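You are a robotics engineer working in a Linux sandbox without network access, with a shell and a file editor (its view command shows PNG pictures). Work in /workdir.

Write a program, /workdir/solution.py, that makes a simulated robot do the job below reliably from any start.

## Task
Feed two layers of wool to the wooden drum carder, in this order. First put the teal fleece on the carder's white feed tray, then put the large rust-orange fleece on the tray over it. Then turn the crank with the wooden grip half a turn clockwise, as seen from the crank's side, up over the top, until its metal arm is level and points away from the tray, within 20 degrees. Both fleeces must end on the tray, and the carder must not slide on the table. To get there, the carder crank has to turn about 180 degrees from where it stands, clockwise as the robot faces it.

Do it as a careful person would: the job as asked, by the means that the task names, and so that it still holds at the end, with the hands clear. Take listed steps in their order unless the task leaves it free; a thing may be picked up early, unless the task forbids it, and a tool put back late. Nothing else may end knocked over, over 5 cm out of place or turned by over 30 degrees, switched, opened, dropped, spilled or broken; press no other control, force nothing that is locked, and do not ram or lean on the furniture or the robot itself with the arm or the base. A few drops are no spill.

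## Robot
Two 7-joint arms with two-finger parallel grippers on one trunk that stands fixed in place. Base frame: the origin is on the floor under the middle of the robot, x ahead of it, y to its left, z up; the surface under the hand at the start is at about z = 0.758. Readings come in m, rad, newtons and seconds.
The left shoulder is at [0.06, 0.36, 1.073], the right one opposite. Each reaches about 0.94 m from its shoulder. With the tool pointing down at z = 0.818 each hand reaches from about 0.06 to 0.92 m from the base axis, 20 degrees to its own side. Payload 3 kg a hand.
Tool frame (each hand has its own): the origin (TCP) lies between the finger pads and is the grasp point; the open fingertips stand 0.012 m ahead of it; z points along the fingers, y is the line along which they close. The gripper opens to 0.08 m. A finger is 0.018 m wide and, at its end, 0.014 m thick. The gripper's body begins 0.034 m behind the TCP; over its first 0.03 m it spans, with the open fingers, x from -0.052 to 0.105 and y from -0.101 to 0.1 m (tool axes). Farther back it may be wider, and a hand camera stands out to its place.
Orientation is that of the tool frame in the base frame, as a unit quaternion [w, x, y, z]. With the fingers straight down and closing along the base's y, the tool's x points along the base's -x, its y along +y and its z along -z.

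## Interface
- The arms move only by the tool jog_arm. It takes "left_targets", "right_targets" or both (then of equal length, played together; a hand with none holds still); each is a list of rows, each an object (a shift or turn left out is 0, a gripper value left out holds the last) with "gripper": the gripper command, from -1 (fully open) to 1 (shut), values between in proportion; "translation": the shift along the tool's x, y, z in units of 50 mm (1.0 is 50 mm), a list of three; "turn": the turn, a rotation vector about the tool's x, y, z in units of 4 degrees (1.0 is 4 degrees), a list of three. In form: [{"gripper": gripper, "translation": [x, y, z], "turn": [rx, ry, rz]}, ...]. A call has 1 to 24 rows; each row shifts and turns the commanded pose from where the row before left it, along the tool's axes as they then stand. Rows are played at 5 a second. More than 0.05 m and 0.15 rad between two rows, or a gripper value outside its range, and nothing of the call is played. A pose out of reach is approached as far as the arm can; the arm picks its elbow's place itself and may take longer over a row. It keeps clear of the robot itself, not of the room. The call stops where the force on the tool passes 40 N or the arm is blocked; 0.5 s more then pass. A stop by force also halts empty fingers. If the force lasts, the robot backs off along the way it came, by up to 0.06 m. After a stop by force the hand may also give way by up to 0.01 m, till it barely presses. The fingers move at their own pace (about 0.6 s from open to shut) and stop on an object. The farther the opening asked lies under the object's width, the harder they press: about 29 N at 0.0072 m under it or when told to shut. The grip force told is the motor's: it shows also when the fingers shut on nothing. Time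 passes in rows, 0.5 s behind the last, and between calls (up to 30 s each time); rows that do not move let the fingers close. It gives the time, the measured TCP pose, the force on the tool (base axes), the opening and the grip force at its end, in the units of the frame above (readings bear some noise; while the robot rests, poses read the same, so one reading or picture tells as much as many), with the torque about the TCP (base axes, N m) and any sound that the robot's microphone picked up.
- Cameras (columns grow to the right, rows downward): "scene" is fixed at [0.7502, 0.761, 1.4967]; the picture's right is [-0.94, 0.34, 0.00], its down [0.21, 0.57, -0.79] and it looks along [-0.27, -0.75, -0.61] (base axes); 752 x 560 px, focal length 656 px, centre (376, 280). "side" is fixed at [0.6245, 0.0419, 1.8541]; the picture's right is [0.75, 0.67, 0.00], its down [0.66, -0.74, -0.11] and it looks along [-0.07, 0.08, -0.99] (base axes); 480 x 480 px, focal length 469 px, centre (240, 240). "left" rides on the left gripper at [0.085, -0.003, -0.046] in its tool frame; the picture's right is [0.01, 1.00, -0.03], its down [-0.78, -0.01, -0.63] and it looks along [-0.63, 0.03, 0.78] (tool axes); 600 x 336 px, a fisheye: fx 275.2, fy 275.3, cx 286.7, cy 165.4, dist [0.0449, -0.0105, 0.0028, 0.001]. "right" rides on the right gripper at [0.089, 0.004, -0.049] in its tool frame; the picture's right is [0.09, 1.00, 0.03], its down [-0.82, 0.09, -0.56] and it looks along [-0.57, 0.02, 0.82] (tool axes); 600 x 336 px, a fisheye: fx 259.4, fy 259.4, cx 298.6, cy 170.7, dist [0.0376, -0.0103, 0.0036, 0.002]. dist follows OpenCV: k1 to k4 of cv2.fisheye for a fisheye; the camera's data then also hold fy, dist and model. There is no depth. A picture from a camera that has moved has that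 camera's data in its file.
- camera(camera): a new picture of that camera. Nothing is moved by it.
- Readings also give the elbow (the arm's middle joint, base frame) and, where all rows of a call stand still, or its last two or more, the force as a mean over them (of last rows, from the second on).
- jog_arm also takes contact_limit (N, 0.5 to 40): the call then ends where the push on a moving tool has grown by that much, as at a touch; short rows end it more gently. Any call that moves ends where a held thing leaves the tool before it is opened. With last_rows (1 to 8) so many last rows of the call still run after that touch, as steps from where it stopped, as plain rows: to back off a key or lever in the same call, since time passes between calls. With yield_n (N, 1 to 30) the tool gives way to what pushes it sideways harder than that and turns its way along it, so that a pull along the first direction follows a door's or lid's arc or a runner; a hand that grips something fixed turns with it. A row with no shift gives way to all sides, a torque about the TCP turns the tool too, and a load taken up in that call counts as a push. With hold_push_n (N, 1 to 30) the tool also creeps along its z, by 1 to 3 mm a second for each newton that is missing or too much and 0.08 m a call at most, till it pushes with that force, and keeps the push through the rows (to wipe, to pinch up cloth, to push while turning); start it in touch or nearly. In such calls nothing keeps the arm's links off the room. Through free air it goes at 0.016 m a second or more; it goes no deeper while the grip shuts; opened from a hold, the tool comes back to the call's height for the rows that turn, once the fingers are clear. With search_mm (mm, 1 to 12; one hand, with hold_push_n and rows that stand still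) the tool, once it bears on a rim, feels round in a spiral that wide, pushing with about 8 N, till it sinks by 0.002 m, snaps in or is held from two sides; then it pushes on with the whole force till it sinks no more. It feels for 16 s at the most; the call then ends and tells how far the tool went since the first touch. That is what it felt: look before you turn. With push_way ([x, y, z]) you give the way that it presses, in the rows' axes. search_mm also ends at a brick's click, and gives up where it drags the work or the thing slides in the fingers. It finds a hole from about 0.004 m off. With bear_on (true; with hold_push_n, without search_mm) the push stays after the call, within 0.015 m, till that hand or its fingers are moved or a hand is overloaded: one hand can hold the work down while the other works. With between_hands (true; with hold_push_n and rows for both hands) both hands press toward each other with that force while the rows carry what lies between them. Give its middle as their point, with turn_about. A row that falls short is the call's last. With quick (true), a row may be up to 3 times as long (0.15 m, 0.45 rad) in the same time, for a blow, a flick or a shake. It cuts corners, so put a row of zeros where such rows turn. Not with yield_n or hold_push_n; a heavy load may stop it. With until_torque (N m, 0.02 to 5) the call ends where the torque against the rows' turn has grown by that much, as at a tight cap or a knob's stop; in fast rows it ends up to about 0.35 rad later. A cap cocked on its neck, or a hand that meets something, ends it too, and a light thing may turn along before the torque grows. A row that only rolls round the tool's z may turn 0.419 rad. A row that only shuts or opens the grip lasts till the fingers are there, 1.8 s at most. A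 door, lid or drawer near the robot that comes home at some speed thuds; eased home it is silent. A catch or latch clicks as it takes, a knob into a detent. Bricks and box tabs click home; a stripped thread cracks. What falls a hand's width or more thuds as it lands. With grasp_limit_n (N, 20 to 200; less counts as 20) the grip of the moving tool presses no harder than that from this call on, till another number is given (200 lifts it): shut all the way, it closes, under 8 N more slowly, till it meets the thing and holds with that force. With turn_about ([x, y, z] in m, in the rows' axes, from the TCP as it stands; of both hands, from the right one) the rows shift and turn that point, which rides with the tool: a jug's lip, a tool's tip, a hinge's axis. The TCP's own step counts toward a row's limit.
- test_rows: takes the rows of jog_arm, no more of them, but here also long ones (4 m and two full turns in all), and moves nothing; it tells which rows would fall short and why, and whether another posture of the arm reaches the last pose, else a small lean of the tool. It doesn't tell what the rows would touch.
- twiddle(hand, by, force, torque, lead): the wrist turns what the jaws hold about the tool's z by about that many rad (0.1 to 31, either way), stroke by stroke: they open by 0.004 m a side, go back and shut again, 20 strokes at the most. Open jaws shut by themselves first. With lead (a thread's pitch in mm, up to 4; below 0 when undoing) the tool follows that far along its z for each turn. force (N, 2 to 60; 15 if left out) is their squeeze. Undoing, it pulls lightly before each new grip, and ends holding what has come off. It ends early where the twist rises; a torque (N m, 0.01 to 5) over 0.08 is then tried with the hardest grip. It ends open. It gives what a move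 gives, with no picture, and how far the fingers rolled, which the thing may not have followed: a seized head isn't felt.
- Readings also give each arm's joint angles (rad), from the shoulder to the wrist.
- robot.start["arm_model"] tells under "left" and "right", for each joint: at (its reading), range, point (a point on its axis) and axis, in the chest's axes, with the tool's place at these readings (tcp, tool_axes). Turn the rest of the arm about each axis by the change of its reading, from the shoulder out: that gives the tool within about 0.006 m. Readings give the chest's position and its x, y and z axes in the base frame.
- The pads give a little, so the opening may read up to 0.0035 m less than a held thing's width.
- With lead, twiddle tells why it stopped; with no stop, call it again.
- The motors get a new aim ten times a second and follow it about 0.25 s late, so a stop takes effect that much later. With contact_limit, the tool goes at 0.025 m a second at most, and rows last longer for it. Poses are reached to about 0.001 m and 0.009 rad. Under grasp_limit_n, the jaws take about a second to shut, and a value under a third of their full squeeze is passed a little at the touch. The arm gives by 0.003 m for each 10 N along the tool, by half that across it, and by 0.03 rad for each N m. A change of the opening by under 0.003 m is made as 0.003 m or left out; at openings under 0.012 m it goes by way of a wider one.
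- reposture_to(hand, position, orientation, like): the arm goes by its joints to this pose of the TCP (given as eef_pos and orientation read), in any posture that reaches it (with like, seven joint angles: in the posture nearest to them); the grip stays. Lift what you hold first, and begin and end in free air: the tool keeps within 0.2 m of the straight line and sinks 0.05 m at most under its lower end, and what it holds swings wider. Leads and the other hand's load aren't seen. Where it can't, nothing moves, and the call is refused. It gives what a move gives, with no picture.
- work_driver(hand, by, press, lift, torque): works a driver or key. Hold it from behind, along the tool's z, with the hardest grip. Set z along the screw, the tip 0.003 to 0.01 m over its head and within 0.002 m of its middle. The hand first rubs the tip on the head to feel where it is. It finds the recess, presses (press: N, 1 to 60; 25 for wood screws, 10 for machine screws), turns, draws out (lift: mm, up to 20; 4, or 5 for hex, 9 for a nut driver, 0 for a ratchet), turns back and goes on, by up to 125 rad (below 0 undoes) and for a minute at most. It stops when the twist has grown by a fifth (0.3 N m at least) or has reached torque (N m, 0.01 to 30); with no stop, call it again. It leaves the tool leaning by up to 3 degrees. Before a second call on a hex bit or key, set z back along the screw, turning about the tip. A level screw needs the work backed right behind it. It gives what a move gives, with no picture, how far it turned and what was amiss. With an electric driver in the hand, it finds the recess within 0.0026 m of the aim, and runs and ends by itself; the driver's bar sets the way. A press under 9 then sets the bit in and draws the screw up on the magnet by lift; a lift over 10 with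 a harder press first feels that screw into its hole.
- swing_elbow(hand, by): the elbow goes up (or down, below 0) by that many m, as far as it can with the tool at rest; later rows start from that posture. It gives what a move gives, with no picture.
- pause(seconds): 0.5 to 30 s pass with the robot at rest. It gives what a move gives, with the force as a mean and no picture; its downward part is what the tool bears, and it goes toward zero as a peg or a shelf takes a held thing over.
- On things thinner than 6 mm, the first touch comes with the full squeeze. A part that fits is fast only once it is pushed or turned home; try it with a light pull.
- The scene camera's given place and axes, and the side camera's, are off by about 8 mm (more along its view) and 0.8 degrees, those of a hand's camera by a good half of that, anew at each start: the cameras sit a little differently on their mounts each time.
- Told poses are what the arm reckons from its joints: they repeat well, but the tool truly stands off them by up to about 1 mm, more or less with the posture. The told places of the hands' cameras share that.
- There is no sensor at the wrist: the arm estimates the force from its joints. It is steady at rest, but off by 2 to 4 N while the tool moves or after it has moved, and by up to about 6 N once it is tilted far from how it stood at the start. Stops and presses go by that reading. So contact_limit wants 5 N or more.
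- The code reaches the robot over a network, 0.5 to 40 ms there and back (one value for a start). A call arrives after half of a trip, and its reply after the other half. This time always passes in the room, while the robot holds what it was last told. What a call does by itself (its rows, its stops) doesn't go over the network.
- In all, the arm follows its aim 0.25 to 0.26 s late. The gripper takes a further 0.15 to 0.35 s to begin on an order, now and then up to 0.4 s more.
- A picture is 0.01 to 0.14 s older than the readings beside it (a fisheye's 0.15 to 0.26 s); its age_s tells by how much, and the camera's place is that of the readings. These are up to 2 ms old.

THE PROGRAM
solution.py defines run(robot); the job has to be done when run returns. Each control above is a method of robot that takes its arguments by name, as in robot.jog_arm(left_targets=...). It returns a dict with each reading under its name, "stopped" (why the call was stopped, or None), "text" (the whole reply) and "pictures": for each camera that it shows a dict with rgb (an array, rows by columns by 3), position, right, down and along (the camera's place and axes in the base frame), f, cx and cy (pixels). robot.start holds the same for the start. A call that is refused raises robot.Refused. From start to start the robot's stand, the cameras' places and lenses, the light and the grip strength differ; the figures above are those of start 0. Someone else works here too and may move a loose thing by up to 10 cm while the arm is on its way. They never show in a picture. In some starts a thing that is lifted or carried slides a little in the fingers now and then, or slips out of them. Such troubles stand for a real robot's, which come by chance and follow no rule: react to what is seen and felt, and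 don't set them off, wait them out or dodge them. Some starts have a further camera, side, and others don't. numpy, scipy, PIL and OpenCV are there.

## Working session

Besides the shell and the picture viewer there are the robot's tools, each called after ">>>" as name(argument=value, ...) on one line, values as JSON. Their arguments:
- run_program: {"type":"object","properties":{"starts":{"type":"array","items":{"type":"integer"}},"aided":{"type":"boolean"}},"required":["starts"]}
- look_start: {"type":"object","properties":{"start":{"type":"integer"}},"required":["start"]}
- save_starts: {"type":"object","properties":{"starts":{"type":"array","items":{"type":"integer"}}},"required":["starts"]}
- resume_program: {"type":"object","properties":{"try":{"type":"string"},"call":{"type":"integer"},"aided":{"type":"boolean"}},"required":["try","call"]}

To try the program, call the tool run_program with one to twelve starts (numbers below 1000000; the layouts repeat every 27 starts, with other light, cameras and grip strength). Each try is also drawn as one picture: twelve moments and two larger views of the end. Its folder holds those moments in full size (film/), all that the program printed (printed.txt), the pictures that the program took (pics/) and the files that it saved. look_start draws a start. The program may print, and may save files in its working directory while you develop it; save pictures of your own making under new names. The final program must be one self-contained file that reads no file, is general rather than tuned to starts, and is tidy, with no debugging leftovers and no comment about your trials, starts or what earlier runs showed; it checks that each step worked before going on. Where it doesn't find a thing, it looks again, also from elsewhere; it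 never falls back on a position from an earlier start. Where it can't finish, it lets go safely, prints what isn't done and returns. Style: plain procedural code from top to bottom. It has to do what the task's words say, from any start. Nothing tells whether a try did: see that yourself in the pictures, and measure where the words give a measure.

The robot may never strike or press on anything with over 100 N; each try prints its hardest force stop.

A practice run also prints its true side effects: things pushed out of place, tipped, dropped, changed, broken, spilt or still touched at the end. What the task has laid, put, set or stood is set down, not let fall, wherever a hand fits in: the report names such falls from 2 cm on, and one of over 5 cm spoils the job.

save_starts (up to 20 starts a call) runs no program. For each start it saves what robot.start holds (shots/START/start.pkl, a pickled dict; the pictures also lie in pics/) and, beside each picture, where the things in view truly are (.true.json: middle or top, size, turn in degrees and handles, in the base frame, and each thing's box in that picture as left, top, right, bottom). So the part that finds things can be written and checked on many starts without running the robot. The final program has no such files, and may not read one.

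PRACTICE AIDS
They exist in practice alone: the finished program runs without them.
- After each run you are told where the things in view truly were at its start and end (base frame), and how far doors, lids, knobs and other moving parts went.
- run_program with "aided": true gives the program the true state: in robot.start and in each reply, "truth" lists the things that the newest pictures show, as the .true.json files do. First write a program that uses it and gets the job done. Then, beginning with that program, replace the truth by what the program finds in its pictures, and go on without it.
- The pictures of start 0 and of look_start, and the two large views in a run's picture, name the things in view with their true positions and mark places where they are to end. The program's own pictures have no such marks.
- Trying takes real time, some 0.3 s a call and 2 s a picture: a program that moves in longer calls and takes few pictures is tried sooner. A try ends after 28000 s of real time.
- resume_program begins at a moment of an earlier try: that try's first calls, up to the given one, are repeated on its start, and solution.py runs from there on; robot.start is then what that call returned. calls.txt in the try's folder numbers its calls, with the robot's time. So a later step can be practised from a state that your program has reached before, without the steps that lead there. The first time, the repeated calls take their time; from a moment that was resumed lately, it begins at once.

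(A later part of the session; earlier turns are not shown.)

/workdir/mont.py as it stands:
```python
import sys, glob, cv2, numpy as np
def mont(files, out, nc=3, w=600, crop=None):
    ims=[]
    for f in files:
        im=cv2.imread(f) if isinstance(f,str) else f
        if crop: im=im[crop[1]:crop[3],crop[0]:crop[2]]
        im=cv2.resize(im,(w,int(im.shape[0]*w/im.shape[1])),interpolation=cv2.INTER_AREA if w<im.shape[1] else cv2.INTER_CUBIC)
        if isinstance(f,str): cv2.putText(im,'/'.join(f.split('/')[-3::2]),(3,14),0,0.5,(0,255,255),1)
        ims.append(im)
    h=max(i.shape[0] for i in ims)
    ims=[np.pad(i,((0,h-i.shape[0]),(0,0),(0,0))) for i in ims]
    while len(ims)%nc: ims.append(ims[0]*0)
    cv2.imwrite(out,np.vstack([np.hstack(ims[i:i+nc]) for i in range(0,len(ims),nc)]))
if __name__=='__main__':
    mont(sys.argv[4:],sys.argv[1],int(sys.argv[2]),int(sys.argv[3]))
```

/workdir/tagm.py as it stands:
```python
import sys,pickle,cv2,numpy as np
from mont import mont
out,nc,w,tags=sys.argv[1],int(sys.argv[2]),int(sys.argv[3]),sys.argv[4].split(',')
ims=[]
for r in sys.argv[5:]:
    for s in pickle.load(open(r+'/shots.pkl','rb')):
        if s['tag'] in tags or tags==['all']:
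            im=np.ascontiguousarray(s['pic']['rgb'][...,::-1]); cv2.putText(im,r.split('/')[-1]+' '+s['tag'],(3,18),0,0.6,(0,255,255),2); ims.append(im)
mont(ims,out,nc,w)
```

>>> run_program(starts=[46,47,48,49,50,51,52,53,54,55,56,57])

```text
start 46: the program ran to its end; ended at 130 s after 96 calls; force stops 0; side effects: none; picture: runs/007_start46/film.png
truly, at the start (base frame, m): teal wool fleece middle [0.391, -0.055, 0.757], its own corners [[0.314, 0.012, 0.757], [0.344, -0.146, 0.757], [0.467, -0.122, 0.757], [0.437, 0.035, 0.757]], 100% lying open; carder feed tray top [0.772, 0.125, 0.853], turned -83.0 degrees; rust and gold wool fleece middle [0.359, 0.213, 0.757], its own corners [[0.252, 0.33, 0.757], [0.282, 0.074, 0.757], [0.467, 0.095, 0.757], [0.436, 0.352, 0.757]], 100% lying open; carder crank middle [0.664, -0.149, 0.89], turned to -130.0 degrees (shut 0.0, open 360.0); wooden crank grip middle [0.6, -0.096, 0.89], turned to -0.0 degrees (shut 0.0, open 360.0); carding drum middle [0.806, -0.157, 0.889], turned to -130.0 degrees (shut 0.0, open 360.0); small carding roller middle [0.828, 0.001, 0.9], turned to 34.9 degrees (shut 0.0, open 360.0); drum carder middle [0.799, -0.018, 0.872], turned -83.0 degrees; white packing brush middle [0.751, -0.433, 0.783], turned 12.0 degrees; idler pulley middle [0.955, -0.235, 0.89], turned to 124.7 degrees (shut 0.0, open 360.0)
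truly, at the end (base frame, m): teal wool fleece middle [0.773, 0.125, 0.856], its own corners [[0.696, 0.19, 0.856], [0.729, 0.034, 0.856], [0.85, 0.06, 0.856], [0.819, 0.215, 0.856]], 100% lying open; carder feed tray top [0.772, 0.125, 0.853], turned -83.0 degrees; rust and gold wool fleece middle [0.769, 0.139, 0.868], its own corners [[0.697, 0.165, 0.86], [0.697, 0.026, 0.856], [0.878, 0.06, 0.856], [0.857, 0.16, 0.856]], 66% lying open; carder crank middle [0.67, -0.2, 0.89], turned to 50.2 degrees (shut 0.0, open 360.0); wooden crank grip middle [0.62, -0.265, 0.89], turned to -174.9 degrees (shut 0.0, open 360.0); small carding roller middle [0.828, 0.001, 0.9], turned to -13.5 degrees (shut 0.0, open 360.0); carding drum middle [0.806, -0.159, 0.891], turned to 50.2 degrees (shut 0.0, open 360.0); drum carder middle [0.799, -0.018, 0.872], turned -83.0 degrees
truly, parts that move: carder crank turns from 0 (shut) to 360 (open) degrees: -130 at the start, -131 to 50.3 on the way, 50.2 at the end; wooden crank grip turns from 0 (shut) to 360 (open) degrees: -0 at the start, -175 to 6.7 on the way, -174.9 at the end; carding drum turns from 0 (shut) to 360 (open) degrees: -130 at the start, -131 to 50.3 on the way, 50.2 at the end; small carding roller turns from 0 (shut) to 360 (open) degrees: 34.9 at the start, -13.5 to 35.1 on the way, -13.5 at the end; idler pulley turns from 0 (shut) to 360 (open) degrees: 124.7 at the start, -48.2 to 125.7 on the way, -48.1 at the end
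Both fleeces are on the tray and the crank has made half a turn.
clock 129.7 calls 96 pics 17

start 47: the program ran to its end; ended at 131 s after 96 calls; force stops 0; side effects: none; picture: runs/007_start47/film.png
truly, at the start (base frame, m): teal wool fleece middle [0.348, -0.095, 0.76], its own corners [[0.278, -0.022, 0.76], [0.294, -0.181, 0.76], [0.418, -0.169, 0.76], [0.403, -0.01, 0.76]], 100% lying open; carder feed tray top [0.745, 0.05, 0.856], turned -89.0 degrees; rust and gold wool fleece middle [0.341, 0.175, 0.76], its own corners [[0.245, 0.301, 0.76], [0.252, 0.043, 0.76], [0.438, 0.048, 0.76], [0.431, 0.306, 0.76]], 100% lying open; carder crank middle [0.611, -0.213, 0.892], turned to -130.0 degrees (shut 0.0, open 360.0); wooden crank grip middle [0.553, -0.155, 0.892], turned to -0.0 degrees (shut 0.0, open 360.0); carding drum middle [0.753, -0.234, 0.892], turned to -130.0 degrees (shut 0.0, open 360.0); small carding roller middle [0.789, -0.079, 0.903], turned to 34.9 degrees (shut 0.0, open 360.0)
truly, at the end (base frame, m): teal wool fleece middle [0.735, 0.051, 0.859], its own corners [[0.671, 0.13, 0.858], [0.674, -0.029, 0.858], [0.798, -0.028, 0.858], [0.796, 0.131, 0.858]], 100% lying open; carder feed tray top [0.745, 0.05, 0.856], turned -89.0 degrees; rust and gold wool fleece middle [0.74, 0.061, 0.87], its own corners [[0.648, 0.041, 0.858], [0.649, -0.028, 0.859], [0.834, -0.025, 0.858], [0.832, 0.038, 0.858]], 59% lying open; carder crank middle [0.613, -0.264, 0.892], turned to 50.4 degrees (shut 0.0, open 360.0); wooden crank grip middle [0.557, -0.325, 0.892], turned to -175.8 degrees (shut 0.0, open 360.0); small carding roller middle [0.789, -0.079, 0.903], turned to -13.5 degrees (shut 0.0, open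 360.0); carding drum middle [0.752, -0.236, 0.893], turned to 50.4 degrees (shut 0.0, open 360.0); drum carder middle [0.758, -0.095, 0.875], turned -89.0 degrees; idler pulley middle [0.894, -0.326, 0.892], turned to -48.3 degrees (shut 0.0, open 360.0)
truly, parts that move: carder crank turns from 0 (shut) to 360 (open) degrees: -130 at the start, -130 to 50.4 on the way, 50.4 at the end; wooden crank grip turns from 0 (shut) to 360 (open) degrees: -0 at the start, -175.8 to 4.3 on the way, -175.8 at the end; carding drum turns from 0 (shut) to 360 (open) degrees: -130 at the start, -130 to 50.4 on the way, 50.4 at the end; small carding roller turns from 0 (shut) to 360 (open) degrees: 34.9 at the start, -13.5 to 34.9 on the way, -13.5 at the end; idler pulley turns from 0 (shut) to 360 (open) degrees: 124.7 at the start, -48.3 to 124.7 on the way, -48.3 at the end
Both fleeces are on the tray and the crank has made half a turn.
clock 131.1 calls 96 pics 17

start 48: the program ran to its end; ended at 133 s after 96 calls; force stops 0; side effects: none; picture: runs/007_start48/film.png
truly, at the start (base frame, m): teal wool fleece middle [0.368, -0.08, 0.758], its own corners [[0.295, -0.009, 0.758], [0.317, -0.168, 0.758], [0.441, -0.15, 0.758], [0.418, 0.008, 0.758]], 100% lying open; carder feed tray top [0.757, 0.082, 0.854], turned -86.0 degrees; rust and gold wool fleece middle [0.349, 0.19, 0.758], its own corners [[0.247, 0.312, 0.758], [0.265, 0.055, 0.758], [0.451, 0.067, 0.758], [0.433, 0.325, 0.758]], 100% lying open; carder crank middle [0.636, -0.186, 0.891], turned to -130.0 degrees (shut 0.0, open 360.0); wooden crank grip middle [0.575, -0.131, 0.891], turned to -0.0 degrees (shut 0.0, open 360.0); small carding roller middle [0.808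, -0.044, 0.901], turned to 34.9 degrees (shut 0.0, open 360.0); drum carder middle [0.777, -0.062, 0.873], turned -86.0 degrees; carding drum middle [0.778, -0.201, 0.89], turned to -130.0 degrees (shut 0.0, open 360.0)
truly, at the end (base frame, m): teal wool fleece middle [0.741, 0.101, 0.859], its own corners [[0.655, 0.152, 0.857], [0.71, 0.067, 0.857], [0.824, 0.042, 0.857], [0.773, 0.193, 0.857]], 94% lying open; carder feed tray top [0.757, 0.082, 0.854], turned -86.0 degrees; rust and gold wool fleece middle [0.753, 0.092, 0.871], its own corners [[0.66, 0.07, 0.861], [0.665, 0.002, 0.857], [0.848, 0.009, 0.857], [0.844, 0.067, 0.857]], 61% lying open; carder crank middle [0.639, -0.237, 0.891], turned to 50.2 degrees (shut 0.0, open 360.0); wooden crank grip middle [0.587, -0.3, 0.89], turned to -178.9 degrees (shut 0.0, open 360.0); small carding roller middle [0.808, -0.044, 0.901], turned to -13.5 degrees (shut 0.0, open 360.0); carding drum middle [0.778, -0.203, 0.891], turned to 50.2 degrees (shut 0.0, open 360.0); drum carder middle [0.777, -0.062, 0.873], turned -86.0 degrees; idler pulley middle [0.923, -0.286, 0.891], turned to -48.2 degrees (shut 0.0, open 360.0)
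truly, parts that move: carder crank turns from 0 (shut) to 360 (open) degrees: -130 at the start, -130.1 to 50.2 on the way, 50.2 at the end; wooden crank grip turns from 0 (shut) to 360 (open) degrees: -0 at the start, -178.9 to 0.8 on the way, -178.9 at the end; small carding roller turns from 0 (shut) to 360 (open) degrees: 34.9 at the start, -13.5 to 34.9 on the way, -13.5 at the end; carding drum turns from 0 (shut) to 360 (open) degrees: -130 at the start, -130.1 to 50.2 on the way, 50.2 at the end; idler pulley turns from 0 (shut) to 360 (open) degrees: 124.7 at the start, -48.2 to 124.8 on the way, -48.2 at the end
Both fleeces are on the tray and the crank has made half a turn.
clock 133.3 calls 96 pics 17

start 49: the program ran to its end; ended at 128 s after 96 calls; force stops 0; side effects: none; picture: runs/007_start49/film.png
truly, at the start (base frame, m): teal wool fleece middle [0.367, -0.095, 0.768], its own corners [[0.297, -0.022, 0.768], [0.312, -0.181, 0.768], [0.437, -0.169, 0.768], [0.421, -0.009, 0.768]], 100% lying open; carder feed tray top [0.763, 0.051, 0.864], turned -88.0 degrees; rust and gold wool fleece middle [0.36, 0.175, 0.768], its own corners [[0.263, 0.301, 0.768], [0.27, 0.043, 0.768], [0.456, 0.048, 0.768], [0.449, 0.306, 0.768]], 100% lying open; carder crank middle [0.63, -0.212, 0.9], turned to -130.0 degrees (shut 0.0, open 360.0); wooden crank grip middle [0.572, -0.155, 0.9], turned to -0.0 degrees (shut 0.0, open 360.0); carding drum middle [0.771, -0.233, 0.9], turned to -130.0 degrees (shut 0.0, open 360.0); small carding roller middle [0.808, -0.078, 0.911], turned to 34.9 degrees (shut 0.0, open 360.0)
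truly, at the end (base frame, m): teal wool fleece middle [0.765, 0.053, 0.867], its own corners [[0.695, 0.125, 0.867], [0.712, -0.033, 0.867], [0.835, -0.019, 0.867], [0.819, 0.138, 0.866]], 100% lying open; carder feed tray top [0.763, 0.051, 0.864], turned -88.0 degrees; rust and gold wool fleece middle [0.758, 0.071, 0.88], its own corners [[0.704, 0.105, 0.873], [0.674, -0.028, 0.867], [0.859, -0.014, 0.869], [0.85, 0.079, 0.868]], 62% lying open; carder crank middle [0.632, -0.264, 0.9], turned to 50.7 degrees (shut 0.0, open 360.0); wooden crank grip middle [0.576, -0.324, 0.899], turned to -176.2 degrees (shut 0.0, open 360.0); small carding roller middle [0.808, -0.078, 0.911], turned to -13.6 degrees (shut 0.0, open 360.0); carding drum middle [0.771, -0.235, 0.901], turned to 50.7 degrees (shut 0.0, open 360.0); drum carder middle [0.777, -0.094, 0.883], turned -88.0 degrees; idler pulley middle [0.913, -0.325, 0.9], turned to -48.6 degrees (shut 0.0, open 360.0)
truly, parts that move: carder crank turns from 0 (shut) to 360 (open) degrees: -130 at the start, -130 to 50.7 on the way, 50.7 at the end; wooden crank grip turns from 0 (shut) to 360 (open) degrees: -0 at the start, -176.2 to 3.8 on the way, -176.2 at the end; carding drum turns from 0 (shut) to 360 (open) degrees: -130 at the start, -130 to 50.7 on the way, 50.7 at the end; small carding roller turns from 0 (shut) to 360 (open) degrees: 34.9 at the start, -13.6 to 34.9 on the way, -13.6 at the end; idler pulley turns from 0 (shut) to 360 (open) degrees: 124.7 at the start, -48.6 to 124.7 on the way, -48.6 at the end
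Both fleeces are on the tray and the crank has made half a turn.
clock 128.0 calls 96 pics 17

start 50: the program ran to its end; ended at 132 s after 96 calls; force stops 0; side effects: none; picture: runs/007_start50/film.png
truly, at the start (base frame, m): teal wool fleece middle [0.351, -0.097, 0.765], its own corners [[0.282, -0.022, 0.765], [0.295, -0.182, 0.765], [0.42, -0.172, 0.765], [0.407, -0.012, 0.765]], 100% lying open; carder feed tray top [0.75, 0.042, 0.861], turned -89.0 degrees; rust and gold wool fleece middle [0.348, 0.173, 0.765], its own corners [[0.254, 0.301, 0.765], [0.257, 0.043, 0.765], [0.443, 0.045, 0.765], [0.44, 0.303, 0.765]], 100% lying open; carder crank middle [0.612, -0.218, 0.898], turned to -130.0 degrees (shut 0.0, open 360.0); wooden crank grip middle [0.555, -0.16, 0.898], turned to -0.0 degrees (shut 0.0, open 360.0); carding drum middle [0.753, -0.242, 0.897], turned to -130.0 degrees (shut 0.0, open 360.0); small carding roller middle [0.792, -0.087, 0.908], turned to 34.9 degrees (shut 0.0, open 360.0); idler pulley middle [0.893, -0.335, 0.898], turned to 124.7 degrees (shut 0.0, open 360.0)
truly, at the end (base frame, m): teal wool fleece middle [0.745, 0.06, 0.864], its own corners [[0.679, 0.136, 0.864], [0.688, -0.024, 0.864], [0.812, -0.015, 0.864], [0.803, 0.143, 0.864]], 100% lying open; carder feed tray top [0.75, 0.042, 0.861], turned -89.0 degrees; rust and gold wool fleece middle [0.74, 0.071, 0.878], its own corners [[0.716, 0.098, 0.87], [0.656, -0.028, 0.864], [0.839, -0.018, 0.864], [0.822, 0.096, 0.868]], 62% lying open; carder crank middle [0.613, -0.27, 0.898], turned to 49.5 degrees (shut 0.0, open 360.0); wooden crank grip middle [0.557, -0.329, 0.898], turned to -173.4 degrees (shut 0.0, open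 360.0); small carding roller middle [0.792, -0.087, 0.908], turned to -13.3 degrees (shut 0.0, open 360.0); carding drum middle [0.753, -0.244, 0.898], turned to 49.5 degrees (shut 0.0, open 360.0); drum carder middle [0.761, -0.103, 0.88], turned -89.0 degrees
truly, parts that move: carder crank turns from 0 (shut) to 360 (open) degrees: -130 at the start, -130 to 49.5 on the way, 49.5 at the end; wooden crank grip turns from 0 (shut) to 360 (open) degrees: -0 at the start, -173.6 to 5.8 on the way, -173.4 at the end; carding drum turns from 0 (shut) to 360 (open) degrees: -130 at the start, -130 to 49.5 on the way, 49.5 at the end; small carding roller turns from 0 (shut) to 360 (open) degrees: 34.9 at the start, -13.3 to 34.9 on the way, -13.3 at the end; idler pulley turns from 0 (shut) to 360 (open) degrees: 124.7 at the start, -47.4 to 124.7 on the way, -47.4 at the end
Both fleeces are on the tray and the crank has made half a turn.
clock 131.9 calls 96 pics 17

start 51: the program ran to its end; ended at 137 s after 97 calls; force stops 0; side effects: none; picture: runs/007_start51/film.png
truly, at the start (base frame, m): teal wool fleece middle [0.367, -0.052, 0.767], its own corners [[0.294, 0.019, 0.767], [0.316, -0.14, 0.767], [0.439, -0.123, 0.767], [0.418, 0.035, 0.767]], 100% lying open; carder feed tray top [0.758, 0.108, 0.863], turned -86.0 degrees; rust and gold wool fleece middle [0.35, 0.217, 0.767], its own corners [[0.249, 0.34, 0.767], [0.265, 0.083, 0.767], [0.451, 0.094, 0.767], [0.435, 0.352, 0.767]], 100% lying open; carder crank middle [0.634, -0.16, 0.899], turned to -130.0 degrees (shut 0.0, open 360.0); wooden crank grip middle [0.574, -0.104, 0.899], turned to -0.0 degrees (shut 0.0, open 360.0); carding drum middle [0.776,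 -0.176, 0.898], turned to -130.0 degrees (shut 0.0, open 360.0)
truly, at the end (base frame, m): teal wool fleece middle [0.754, 0.106, 0.865], its own corners [[0.686, 0.181, 0.865], [0.699, 0.021, 0.865], [0.823, 0.032, 0.865], [0.809, 0.191, 0.865]], 100% lying open; carder feed tray top [0.758, 0.107, 0.863], turned -86.0 degrees; rust and gold wool fleece middle [0.739, 0.123, 0.881], its own corners [[0.715, 0.148, 0.871], [0.665, 0.026, 0.865], [0.837, 0.063, 0.87], [0.794, 0.149, 0.87]], 51% lying open; carder crank middle [0.638, -0.212, 0.899], turned to 50.6 degrees (shut 0.0, open 360.0); wooden crank grip middle [0.585, -0.274, 0.898], turned to -174.0 degrees (shut 0.0, open 360.0); small carding roller middle [0.807, -0.019, 0.91], turned to -13.6 degrees (shut 0.0, open 360.0); carding drum middle [0.776, -0.178, 0.9], turned to 50.6 degrees (shut 0.0, open 360.0); drum carder middle [0.777, -0.037, 0.882], turned -86.0 degrees; belt tension pulley middle [0.912, -0.125, 0.811], turned to -72.1 degrees (shut 0.0, open 360.0)
truly, parts that move: carder crank turns from 0 (shut) to 360 (open) degrees: -130 at the start, -131.6 to 50.6 on the way, 50.6 at the end; wooden crank grip turns from 0 (shut) to 360 (open) degrees: -0 at the start, -174 to 8 on the way, -174 at the end; carding drum turns from 0 (shut) to 360 (open) degrees: -130 at the start, -131.6 to 50.6 on the way, 50.6 at the end; small carding roller turns from 0 (shut) to 360 (open) degrees: 34.9 at the start, -13.6 to 35.3 on the way, -13.6 at the end; belt tension pulley turns from 0 (shut) to 360 (open) degrees: 185.2 at the start, -72.1 to 187.4 on the way, -72.1 at the end; idler pulley turns from 0 (shut) to 360 (open) degrees: 124.7 at the start, -48.6 to 126.2 on the way, -48.6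 at the end
Both fleeces are on the tray and the crank has made half a turn.
clock 136.6 calls 97 pics 17

start 52: the program ran to its end; ended at 134 s after 96 calls; force stops 0; side effects: none; picture: runs/007_start52/film.png
truly, at the start (base frame, m): teal wool fleece middle [0.352, -0.092, 0.757], its own corners [[0.282, -0.019, 0.757], [0.299, -0.178, 0.757], [0.423, -0.164, 0.757], [0.406, -0.005, 0.757]], 100% lying open; carder feed tray top [0.747, 0.058, 0.853], turned -88.0 degrees; rust and gold wool fleece middle [0.343, 0.178, 0.757], its own corners [[0.245, 0.304, 0.757], [0.254, 0.046, 0.757], [0.44, 0.053, 0.757], [0.431, 0.311, 0.757]], 100% lying open; carder crank middle [0.617, -0.206, 0.89], turned to -130.0 degrees (shut 0.0, open 360.0); wooden crank grip middle [0.558, -0.149, 0.89], turned to -0.0 degrees (shut 0.0, open 360.0); carding drum middle [0.758, -0.226, 0.889], turned to -130.0 degrees (shut 0.0, open 360.0); idler pulley middle [0.901, -0.316, 0.89], turned to 124.7 degrees (shut 0.0, open 360.0); white packing brush middle [0.705, -0.49, 0.783], turned 18.0 degrees; small carding roller middle [0.793, -0.071, 0.9], turned to 34.9 degrees (shut 0.0, open 360.0); drum carder middle [0.762, -0.087, 0.872], turned -88.0 degrees
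truly, at the end (base frame, m): teal wool fleece middle [0.743, 0.068, 0.856], its own corners [[0.672, 0.14, 0.856], [0.691, -0.018, 0.856], [0.814, -0.005, 0.856], [0.796, 0.154, 0.856]], 100% lying open; carder feed tray top [0.747, 0.058, 0.853], turned -88.0 degrees; rust and gold wool fleece middle [0.743, 0.073, 0.869], its own corners [[0.652, 0.072, 0.857], [0.656, -0.033, 0.856], [0.841, -0.021, 0.857], [0.835, 0.083, 0.856]], 68% lying open; carder crank middle [0.619, -0.258, 0.89], turned to 49.3 degrees (shut 0.0, open 360.0); wooden crank grip middle [0.564, -0.319, 0.891], turned to -175.4 degrees (shut 0.0, open 360.0); small carding roller middle [0.793, -0.071, 0.9], turned to -13.2 degrees (shut 0.0, open 360.0); carding drum middle [0.758, -0.228, 0.891], turned to 49.3 degrees (shut 0.0, open 360.0); drum carder middle [0.762, -0.087, 0.872], turned -88.0 degrees; idler pulley middle [0.901, -0.316, 0.89], turned to -47.3 degrees (shut 0.0, open 360.0)
truly, parts that move: carder crank turns from 0 (shut) to 360 (open) degrees: -130 at the start, -130 to 49.3 on the way, 49.3 at the end; wooden crank grip turns from 0 (shut) to 360 (open) degrees: -0 at the start, -175.4 to 3.3 on the way, -175.4 at the end; carding drum turns from 0 (shut) to 360 (open) degrees: -130 at the start, -130 to 49.3 on the way, 49.3 at the end; idler pulley turns from 0 (shut) to 360 (open) degrees: 124.7 at the start, -47.3 to 124.7 on the way, -47.3 at the end; small carding roller turns from 0 (shut) to 360 (open) degrees: 34.9 at the start, -13.2 to 34.9 on the way, -13.2 at the end
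Both fleeces are on the tray and the crank has made half a turn.
clock 134.2 calls 96 pics 17

start 53: the program ran to its end; ended at 199 s after 144 calls; force stops 0; side effects: none; picture: runs/007_start53/film.png
truly, at the start (base frame, m): teal wool fleece middle [0.367, -0.06, 0.767], its own corners [[0.295, 0.012, 0.767], [0.315, -0.147, 0.767], [0.439, -0.131, 0.767], [0.419, 0.028, 0.767]], 100% lying open; carder feed tray top [0.759, 0.097, 0.863], turned -87.0 degrees; rust and gold wool fleece middle [0.352, 0.21, 0.767], its own corners [[0.252, 0.334, 0.767], [0.266, 0.076, 0.767], [0.452, 0.086, 0.767], [0.438, 0.344, 0.767]], 100% lying open; carder crank middle [0.633, -0.169, 0.9], turned to -130.0 degrees (shut 0.0, open 360.0); wooden crank grip middle [0.573, -0.113, 0.9], turned to -0.0 degrees (shut 0.0, open 360.0); small carding roller middle [0.807, -0.03, 0.91], turned to 34.9 degrees (shut 0.0, open 360.0); drum carder middle [0.777, -0.047, 0.882], turned -87.0 degrees; carding drum middle [0.775, -0.187, 0.899], turned to -130.0 degrees (shut 0.0, open 360.0); plum wool fleece middle [0.77, 0.443, 0.767], its own corners [[0.71, 0.525, 0.767], [0.705, 0.365, 0.767], [0.83, 0.361, 0.767], [0.835, 0.521, 0.767]], 100% lying open
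truly, at the end (base frame, m): teal wool fleece middle [0.752, 0.102, 0.866], its own corners [[0.68, 0.173, 0.866], [0.701, 0.015, 0.866], [0.824, 0.03, 0.866], [0.803, 0.189, 0.866]], 100% lying open; carder feed tray top [0.758, 0.097, 0.863], turned -87.0 degrees; rust and gold wool fleece middle [0.75, 0.106, 0.877], its own corners [[0.704, 0.124, 0.872], [0.673, -0.003, 0.866], [0.856, 0.024, 0.866], [0.839, 0.119, 0.866]], 65% lying open; carder crank middle [0.636, -0.222, 0.9], turned to 49.9 degrees (shut 0.0, open 360.0); wooden crank grip middle [0.583, -0.284, 0.9], turned to -173.0 degrees (shut 0.0, open 360.0); small carding roller middle [0.807, -0.031, 0.91], turned to -13.4 degrees (shut 0.0, open 360.0); carding drum middle [0.775, -0.189, 0.9], turned to 49.9 degrees (shut 0.0, open 360.0); drum carder middle [0.776, -0.048, 0.882], turned -87.0 degrees; belt tension pulley middle [0.911, -0.137, 0.812], turned to -71.1 degrees (shut 0.0, open 360.0)
truly, parts that move: carder crank turns from 0 (shut) to 360 (open) degrees: -130 at the start, -131.8 to 50 on the way, 49.9 at the end; wooden crank grip turns from 0 (shut) to 360 (open) degrees: -0 at the start, -173 to 9.2 on the way, -173 at the end; small carding roller turns from 0 (shut) to 360 (open) degrees: 34.9 at the start, -13.4 to 35.4 on the way, -13.4 at the end; carding drum turns from 0 (shut) to 360 (open) degrees: -130 at the start, -131.8 to 50 on the way, 49.9 at the end; belt tension pulley turns from 0 (shut) to 360 (open) degrees: 185.2 at the start, -71.2 to 187.8 on the way, -71.1 at the end; idler pulley turns from 0 (shut) to 360 (open) degrees: 124.7 at the start, -47.9 to 126.5 on the way, -47.9 at the end
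Both fleeces are on the tray and the crank has made half a turn.
clock 198.5 calls 144 pics 29

start 54: the program ran to its end; ended at 133 s after 96 calls; force stops 0; side effects: none; picture: runs/007_start54/film.png
truly, at the start (base frame, m): teal wool fleece middle [0.438, 0.047, 0.761], its own corners [[0.363, 0.115, 0.761], [0.391, -0.043, 0.761], [0.514, -0.02, 0.761], [0.486, 0.137, 0.761]], 100% lying open; carder feed tray top [0.821, 0.225, 0.856], turned -84.0 degrees; rust and gold wool fleece middle [0.409, 0.316, 0.761], its own corners [[0.303, 0.434, 0.761], [0.331, 0.177, 0.761], [0.516, 0.198, 0.761], [0.488, 0.454, 0.761]], 100% lying open; carder crank middle [0.711, -0.048, 0.893], turned to -130.0 degrees (shut 0.0, open 360.0); wooden crank grip middle [0.648, 0.005, 0.893], turned to -0.0 degrees (shut 0.0, open 360.0); carding drum middle [0.853, -0.057, 0.892], turned to -130.0 degrees (shut 0.0, open 360.0); small carding roller middle [0.877, 0.1, 0.903], turned to 34.9 degrees (shut 0.0, open 360.0); white packing brush middle [0.837, -0.284, 0.784], turned 15.0 degrees; drum carder middle [0.847, 0.082, 0.876], turned -84.0 degrees; idler pulley middle [1.002, -0.137, 0.893], turned to 124.7 degrees (shut 0.0, open 360.0); doffer pin middle [0.791, -0.49, 0.767], turned 4.0 degrees
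truly, at the end (base frame, m): teal wool fleece middle [0.823, 0.23, 0.859], its own corners [[0.748, 0.298, 0.859], [0.775, 0.14, 0.859], [0.898, 0.162, 0.859], [0.871, 0.318, 0.859]], 100% lying open; carder feed tray top [0.821, 0.225, 0.856], turned -84.0 degrees; rust and gold wool fleece middle [0.816, 0.242, 0.875], its own corners [[0.744, 0.266, 0.86], [0.739, 0.14, 0.859], [0.923, 0.166, 0.862], [0.905, 0.242, 0.862]], 62% lying open; carder crank middle [0.716, -0.099, 0.892], turned to 51.2 degrees (shut 0.0, open 360.0); wooden crank grip middle [0.666, -0.164, 0.891], turned to -180.1 degrees (shut 0.0, open 360.0); small carding roller middle [0.877, 0.1, 0.903], turned to -13.7 degrees (shut 0.0, open 360.0); carding drum middle [0.853, -0.059, 0.894], turned to 51.2 degrees (shut 0.0, open 360.0); drum carder middle [0.847, 0.082, 0.876], turned -84.0 degrees; idler pulley middle [1.002, -0.137, 0.893], turned to -49.1 degrees (shut 0.0, open 360.0)
truly, parts that move: carder crank turns from 0 (shut) to 360 (open) degrees: -130 at the start, -130 to 51.2 on the way, 51.2 at the end; wooden crank grip turns from 0 (shut) to 360 (open) degrees: -0 at the start, -180.2 to 0.5 on the way, -180.1 at the end; carding drum turns from 0 (shut) to 360 (open) degrees: -130 at the start, -130 to 51.2 on the way, 51.2 at the end; small carding roller turns from 0 (shut) to 360 (open) degrees: 34.9 at the start, -13.7 to 34.9 on the way, -13.7 at the end; idler pulley turns from 0 (shut) to 360 (open) degrees: 124.7 at the start, -49.1 to 124.7 on the way, -49.1 at the end
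Both fleeces are on the tray and the crank has made half a turn.
clock 133.1 calls 96 pics 17

start 55: the program ran to its end; ended at 135 s after 96 calls; force stops 0; side effects: none; picture: runs/007_start55/film.png
truly, at the start (base frame, m): teal wool fleece middle [0.401, -0.085, 0.755], its own corners [[0.325, -0.018, 0.755], [0.354, -0.175, 0.755], [0.477, -0.152, 0.755], [0.448, 0.005, 0.755]], 100% lying open; carder feed tray top [0.783, 0.094, 0.851], turned -84.0 degrees; rust and gold wool fleece middle [0.371, 0.183, 0.755], its own corners [[0.264, 0.301, 0.755], [0.293, 0.044, 0.755], [0.478, 0.065, 0.755], [0.449, 0.322, 0.755]], 100% lying open; carder crank middle [0.674, -0.179, 0.887], turned to -130.0 degrees (shut 0.0, open 360.0); small carding roller middle [0.839, -0.03, 0.898], turned to 34.9 degrees (shut 0.0, open 360.0); wooden crank grip middle [0.611, -0.127, 0.887], turned to -0.0 degrees (shut 0.0, open 360.0); drum carder middle [0.81, -0.049, 0.87], turned -84.0 degrees; carding drum middle [0.816, -0.188, 0.886], turned to -130.0 degrees (shut 0.0, open 360.0)
truly, at the end (base frame, m): teal wool fleece middle [0.782, 0.094, 0.854], its own corners [[0.702, 0.157, 0.853], [0.741, 0.002, 0.853], [0.861, 0.032, 0.853], [0.824, 0.186, 0.853]], 100% lying open; carder feed tray top [0.783, 0.094, 0.851], turned -84.0 degrees; rust and gold wool fleece middle [0.779, 0.102, 0.866], its own corners [[0.691, 0.087, 0.854], [0.702, -0.009, 0.853], [0.885, 0.018, 0.855], [0.87, 0.121, 0.853]], 66% lying open; carder crank middle [0.679, -0.23, 0.887], turned to 50.4 degrees (shut 0.0, open 360.0); wooden crank grip middle [0.63, -0.296, 0.886], turned to -179.1 degrees (shut 0.0, open 360.0); small carding roller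 middle [0.839, -0.03, 0.898], turned to -13.5 degrees (shut 0.0, open 360.0); carding drum middle [0.816, -0.19, 0.888], turned to 50.4 degrees (shut 0.0, open 360.0); drum carder middle [0.81, -0.049, 0.87], turned -84.0 degrees
truly, parts that move: carder crank turns from 0 (shut) to 360 (open) degrees: -130 at the start, -130 to 50.4 on the way, 50.4 at the end; small carding roller turns from 0 (shut) to 360 (open) degrees: 34.9 at the start, -13.5 to 34.9 on the way, -13.5 at the end; wooden crank grip turns from 0 (shut) to 360 (open) degrees: -0 at the start, -179.1 to 0.4 on the way, -179.1 at the end; carding drum turns from 0 (shut) to 360 (open) degrees: -130 at the start, -130 to 50.4 on the way, 50.4 at the end; idler pulley turns from 0 (shut) to 360 (open) degrees: 124.7 at the start, -48.4 to 124.7 on the way, -48.4 at the end
Both fleeces are on the tray and the crank has made half a turn.
clock 134.6 calls 96 pics 17

start 56: the program ran to its end; ended at 138 s after 97 calls; force stops 0; side effects: none; picture: runs/007_start56/film.png
truly, at the start (base frame, m): teal wool fleece middle [0.441, -0.062, 0.758], its own corners [[0.38, 0.019, 0.758], [0.378, -0.141, 0.758], [0.503, -0.143, 0.758], [0.505, 0.017, 0.758]], 100% lying open; carder feed tray top [0.851, 0.038, 0.854], turned -95.0 degrees; rust and gold wool fleece middle [0.464, 0.207, 0.758], its own corners [[0.383, 0.343, 0.758], [0.361, 0.086, 0.758], [0.546, 0.07, 0.758], [0.568, 0.328, 0.758]], 100% lying open; carder crank middle [0.69, -0.208, 0.89], turned to -130.0 degrees (shut 0.0, open 360.0); wooden crank grip middle [0.639, -0.144, 0.89], turned to -0.0 degrees (shut 0.0, open 360.0); carding drum middle [0.828, -0.245, 0.89], turned to -130.0 degrees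 (shut 0.0, open 360.0); small carding roller middle [0.882, -0.094, 0.901], turned to 34.9 degrees (shut 0.0, open 360.0)
truly, at the end (base frame, m): teal wool fleece middle [0.845, 0.039, 0.857], its own corners [[0.783, 0.118, 0.857], [0.783, -0.04, 0.857], [0.907, -0.042, 0.857], [0.909, 0.117, 0.857]], 100% lying open; carder feed tray top [0.851, 0.038, 0.854], turned -95.0 degrees; rust and gold wool fleece middle [0.852, 0.056, 0.872], its own corners [[0.76, 0.05, 0.86], [0.756, -0.035, 0.859], [0.942, -0.038, 0.857], [0.921, 0.084, 0.856]], 63% lying open; carder crank middle [0.686, -0.259, 0.891], turned to 49.7 degrees (shut 0.0, open 360.0); wooden crank grip middle [0.624, -0.314, 0.891], turned to -174.9 degrees (shut 0.0, open 360.0); small carding roller middle [0.882, -0.094, 0.901], turned to -13.3 degrees (shut 0.0, open 360.0); carding drum middle [0.828, -0.247, 0.891], turned to 49.7 degrees (shut 0.0, open 360.0); drum carder middle [0.849, -0.107, 0.873], turned -95.0 degrees
truly, parts that move: carder crank turns from 0 (shut) to 360 (open) degrees: -130 at the start, -130.4 to 49.7 on the way, 49.7 at the end; wooden crank grip turns from 0 (shut) to 360 (open) degrees: -0 at the start, -174.9 to 4.8 on the way, -174.9 at the end; carding drum turns from 0 (shut) to 360 (open) degrees: -130 at the start, -130.4 to 49.7 on the way, 49.7 at the end; small carding roller turns from 0 (shut) to 360 (open) degrees: 34.9 at the start, -13.3 to 35 on the way, -13.3 at the end; idler pulley turns from 0 (shut) to 360 (open) degrees: 124.7 at the start, -47.7 to 125.1 on the way, -47.7 at the end
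Both fleeces are on the tray and the crank has made half a turn.
clock 137.6 calls 97 pics 17

start 57: the program ran to its end; ended at 129 s after 96 calls; force stops 0; side effects: none; picture: runs/007_start57/film.png
truly, at the start (base frame, m): teal wool fleece middle [0.375, -0.085, 0.756], its own corners [[0.299, -0.017, 0.756], [0.328, -0.175, 0.756], [0.451, -0.153, 0.756], [0.422, 0.005, 0.756]], 100% lying open; carder feed tray top [0.758, 0.092, 0.851], turned -84.0 degrees; rust and gold wool fleece middle [0.346, 0.184, 0.756], its own corners [[0.24, 0.302, 0.756], [0.267, 0.045, 0.756], [0.452, 0.065, 0.756], [0.425, 0.322, 0.756]], 100% lying open; carder crank middle [0.647, -0.181, 0.888], turned to -130.0 degrees (shut 0.0, open 360.0); small carding roller middle [0.813, -0.033, 0.899], turned to 34.9 degrees (shut 0.0, open 360.0); wooden crank grip middle [0.584, -0.128, 0.888], turned to -0.0 degrees (shut 0.0, open 360.0); drum carder middle [0.784, -0.051, 0.871], turned -84.0 degrees; carding drum middle [0.789, -0.19, 0.887], turned to -130.0 degrees (shut 0.0, open 360.0)
truly, at the end (base frame, m): teal wool fleece middle [0.755, 0.1, 0.854], its own corners [[0.676, 0.164, 0.854], [0.712, 0.008, 0.854], [0.833, 0.037, 0.854], [0.798, 0.192, 0.854]], 100% lying open; carder feed tray top [0.758, 0.092, 0.851], turned -84.0 degrees; rust and gold wool fleece middle [0.75, 0.132, 0.865], its own corners [[0.677, 0.139, 0.858], [0.685, 0.02, 0.856], [0.859, 0.066, 0.854], [0.839, 0.137, 0.854]], 63% lying open; carder crank middle [0.652, -0.232, 0.888], turned to 51.1 degrees (shut 0.0, open 360.0); wooden crank grip middle [0.602, -0.297, 0.886], turned to -178.8 degrees (shut 0.0, open 360.0); small carding roller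 middle [0.813, -0.033, 0.899], turned to -13.7 degrees (shut 0.0, open 360.0); carding drum middle [0.79, -0.192, 0.889], turned to 51.1 degrees (shut 0.0, open 360.0); drum carder middle [0.784, -0.051, 0.871], turned -84.0 degrees
truly, parts that move: carder crank turns from 0 (shut) to 360 (open) degrees: -130 at the start, -130.2 to 51.1 on the way, 51.1 at the end; small carding roller turns from 0 (shut) to 360 (open) degrees: 34.9 at the start, -13.7 to 34.9 on the way, -13.7 at the end; wooden crank grip turns from 0 (shut) to 360 (open) degrees: -0 at the start, -178.8 to 1.8 on the way, -178.8 at the end; carding drum turns from 0 (shut) to 360 (open) degrees: -130 at the start, -130.2 to 51.1 on the way, 51.1 at the end; idler pulley turns from 0 (shut) to 360 (open) degrees: 124.7 at the start, -49 to 124.9 on the way, -49 at the end
Both fleeces are on the tray and the crank has made half a turn.
clock 129.1 calls 96 pics 17
```

```bash
cd /workdir; python3 tagm.py v/a.png 5 380 feed runs/007_* ; grep -v swing_crank runs/007_start53/log.txt | cut -c1-110 | sed -n '10,80p'
```

```text
14 PIC#3 feed>search_table []
15 t=21.8 feed>come_down_on>travel l [0.3648, -0.0551, 0.9729] F[-0.2, 1.5, 1.1] w0.08 g0.1  
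17 PIC#4 feed>come_down_on []
18 t=24.2 feed>come_down_on>travel l [0.3693, -0.0531, 0.8304] F[-2.6, 1.0, -0.1] w0.08 g0.0  
20 PIC#5 feed>come_down_on []
21 t=28.7 feed>pinch_up>touch_down l [0.3704, -0.0538, 0.7817] F[-1.6, 3.1, 3.4] w0.08 g0.1 stopped in row 14 
22 t=34.0 feed>pinch_up>set_fingers l [0.3697, -0.0541, 0.7811] F[-1.8, 2.0, 4.7] w0.004 g34.7  
23 t=39.5 feed>carry_to_tray l [0.7513, 0.1218, 1.0178] F[-0.9, 0.3, 0.1] w0.004 g34.2  
24 t=41.2 feed>lay_flat l [0.7521, 0.1164, 0.9344] F[-1.2, 2.1, 0.7] w0.004 g34.6  
25 t=44.9 feed>lay_flat>touch_down l [0.7525, 0.1164, 0.8814] F[0.2, 2.7, 2.9] w0.004 g34.7 stopped in row 15 
26 t=45.6 feed>lay_flat>shift l [0.7525, 0.1164, 0.8831] F[-0.1, 3.2, 0.6] w0.004 g34.9  
27 t=47.1 feed>lay_flat>set_fingers l [0.7524, 0.1163, 0.8834] F[-0.3, 3.2, 0.5] w0.0798 g0.0  
28 t=48.4 feed>shift l [0.7525, 0.1168, 0.9434] F[-1.0, 2.7, 0.1] w0.0799 g0.1  
29 t=49.2 feed>set_fingers l [0.7525, 0.1169, 0.9434] F[-0.1, 3.0, 0.5] w0.0799 g0.1  
30 t=50.5 feed>travel l [0.6918, 0.1159, 1.0641] F[-1.6, 1.6, -0.2] w0.0799 g0.1  
32 PIC#6 feed []
33 t=53.7 feed>search_table>travel l [0.3947, 0.0819, 1.143] F[-3.6, 2.6, 0.0] w0.0799 g0.1  
35 PIC#7 feed>search_table []
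36 t=56.5 feed>come_down_on>travel l [0.3518, 0.2115, 0.9708] F[-0.8, 0.2, 0.6] w0.0799 g0.1  
38 PIC#8 feed>come_down_on []
39 t=59.2 feed>come_down_on>travel l [0.3575, 0.2403, 0.831] F[-0.8, 2.7, 0.2] w0.0799 g0.1  
41 PIC#9 feed>come_down_on []
42 t=63.9 feed>pinch_up>touch_down l [0.3576, 0.2396, 0.7815] F[-1.0, 1.9, 3.3] w0.0799 g0.2 stopped in row 15
43 t=67.8 feed>pinch_up>set_fingers l [0.3573, 0.2401, 0.7814] F[-1.5, 1.5, 4.3] w0.004 g35.2  
44 t=73.2 feed>carry_to_tray l [0.7533, 0.1178, 1.0815] F[-2.7, 0.6, -0.8] w0.0038 g34.9  
45 t=74.8 feed>lay_along l [0.7565, 0.055, 1.0238] F[-1.3, 3.5, -0.3] w0.0038 g34.7  
46 t=79.0 feed>lay_along l [0.7508, 0.1408, 0.925] F[-2.0, 2.0, -1.3] w0.0038 g34.9  
47 t=81.2 feed>lay_along l [0.7508, 0.1516, 0.8901] F[-1.2, 3.5, 0.6] w0.0038 g34.9  
48 t=82.3 feed>lay_along>set_fingers l [0.7507, 0.1516, 0.8902] F[-1.2, 3.6, 0.5] w0.0398 g0.0  
49 t=84.2 feed>shift l [0.7519, 0.1528, 0.9504] F[-1.8, 2.6, 1.9] w0.0398 g0.0  
50 t=85.5 feed>set_fingers l [0.7519, 0.1527, 0.9505] F[-1.8, 2.7, 1.9] w0.0799 g0.1  
51 t=86.9 feed>travel l [0.6924, 0.1155, 1.0638] F[-0.1, 1.7, 0.5] w0.0799 g0.1  
53 PIC#10 feed []
54 t=90.6 turn_crank>travel l [0.4992, 0.4194, 1.1503] F[-1.6, 2.5, 0.6] w0.0799 g0.1  
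55 t=94.1 turn_crank>find_crank>travel r [0.5724, -0.2959, 1.0738] F[0.0, 0.0, -1.6] w0.08 g0.0  
57 PIC#11 turn_crank>find_crank []
58 t=96.5 turn_crank>find_crank>travel r [0.567, -0.1747, 1.0739] F[-0.5, -0.5, -1.1] w0.08 g0.2  
60 PIC#12 turn_crank>find_crank []
61 t=98.9 turn_crank>find_crank>travel r [0.5618, -0.0552, 1.0745] F[0.6, -0.7, -2.2] w0.08 g0.0  
63 PIC#13 turn_crank>find_crank []
86 t=128.2 turn_crank>set_fingers r [0.5679, -0.2843, 0.9109] F[0.5, -0.2, -1.4] w0.0797 g0.1  
87 t=129.9 turn_crank>shift r [0.5685, -0.2845, 1.0739] F[0.7, -1.1, -1.0] w0.0797 g0.0  
88 t=130.7 turn_crank>find_crank>travel r [0.573, -0.2943, 1.0742] F[0.3, -0.9, -0.8] w0.0797 g0.2  
90 PIC#14 turn_crank>find_crank []
91 t=133.1 turn_crank>find_crank>travel r [0.5678, -0.1751, 1.0749] F[0.0, -1.6, -1.9] w0.0797 g0.1  
93 PIC#15 turn_crank>find_crank []
94 t=135.5 turn_crank>find_crank>travel r [0.5607, -0.0552, 1.0739] F[-0.1, -1.5, -2.1] w0.0797 g0.0  
96 PIC#16 turn_crank>find_crank []
97 t=138.5 turn_crank>find_crank>travel r [0.5322, -0.297, 1.1254] F[0.2, -0.6, -1.6] w0.0797 g0.0  
99 PIC#17 turn_crank>find_crank []
100 t=140.7 turn_crank>find_crank>travel r [0.5273, -0.1765, 1.1246] F[-0.4, 0.1, -2.0] w0.0797 g0.0  
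102 PIC#18 turn_crank>find_crank []
103 t=143.1 turn_crank>find_crank>travel r [0.5206, -0.0562, 1.1238] F[0.4, -1.1, -0.9] w0.0797 g0.0  
105 PIC#19 turn_crank>find_crank []
110 t=158.4 turn_crank>set_fingers r [0.5651, -0.2206, 0.9836] F[0.0, -0.7, -0.4] w0.08 g0.1  
111 t=159.7 turn_crank>shift r [0.5645, -0.2207, 1.0744] F[0.1, -0.7, -1.2] w0.08 g0.1  
112 t=160.8 turn_crank>find_crank>travel r [0.5736, -0.2947, 1.0744] F[0.3, -0.4, -0.6] w0.08 g0.0  
114 PIC#20 turn_crank>find_crank []
115 t=163.0 turn_crank>find_crank>travel r [0.5671, -0.175, 1.0738] F[0.3, -1.4, -2.3] w0.08 g0.0  
117 PIC#21 turn_crank>find_crank []
118 t=166.0 turn_crank>find_crank>travel r [0.5622, -0.0556, 1.0753] F[0.5, -0.2, -1.7] w0.08 g0.1  
120 PIC#22 turn_crank>find_crank []
121 t=169.8 turn_crank>find_crank>travel r [0.5333, -0.2953, 1.1249] F[0.2, -1.7, -0.8] w0.08 g0.0  
123 PIC#23 turn_crank>find_crank []
124 t=172.7 turn_crank>find_crank>travel r [0.5262, -0.1783, 1.1241] F[-0.4, -1.0, -1.1] w0.08 g0.0  
126 PIC#24 turn_crank>find_crank []
127 t=175.1 turn_crank>find_crank>travel r [0.5215, -0.0571, 1.1242] F[0.0, -1.3, -1.1] w0.08 g0.0  
129 PIC#25 turn_crank>find_crank []
134 t=190.3 turn_crank>set_fingers r [0.5637, -0.2195, 0.9831] F[0.4, -0.2, -1.4] w0.08 g0.1  
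135 t=191.6 turn_crank>shift r [0.5641, -0.2203, 1.0737] F[0.6, -1.5, -1.7] w0.08 g0.0  
136 t=192.6 turn_crank>find_crank>travel r [0.5734, -0.2949, 1.0743] F[-0.3, 0.0, -0.8] w0.08 g0.1  
```

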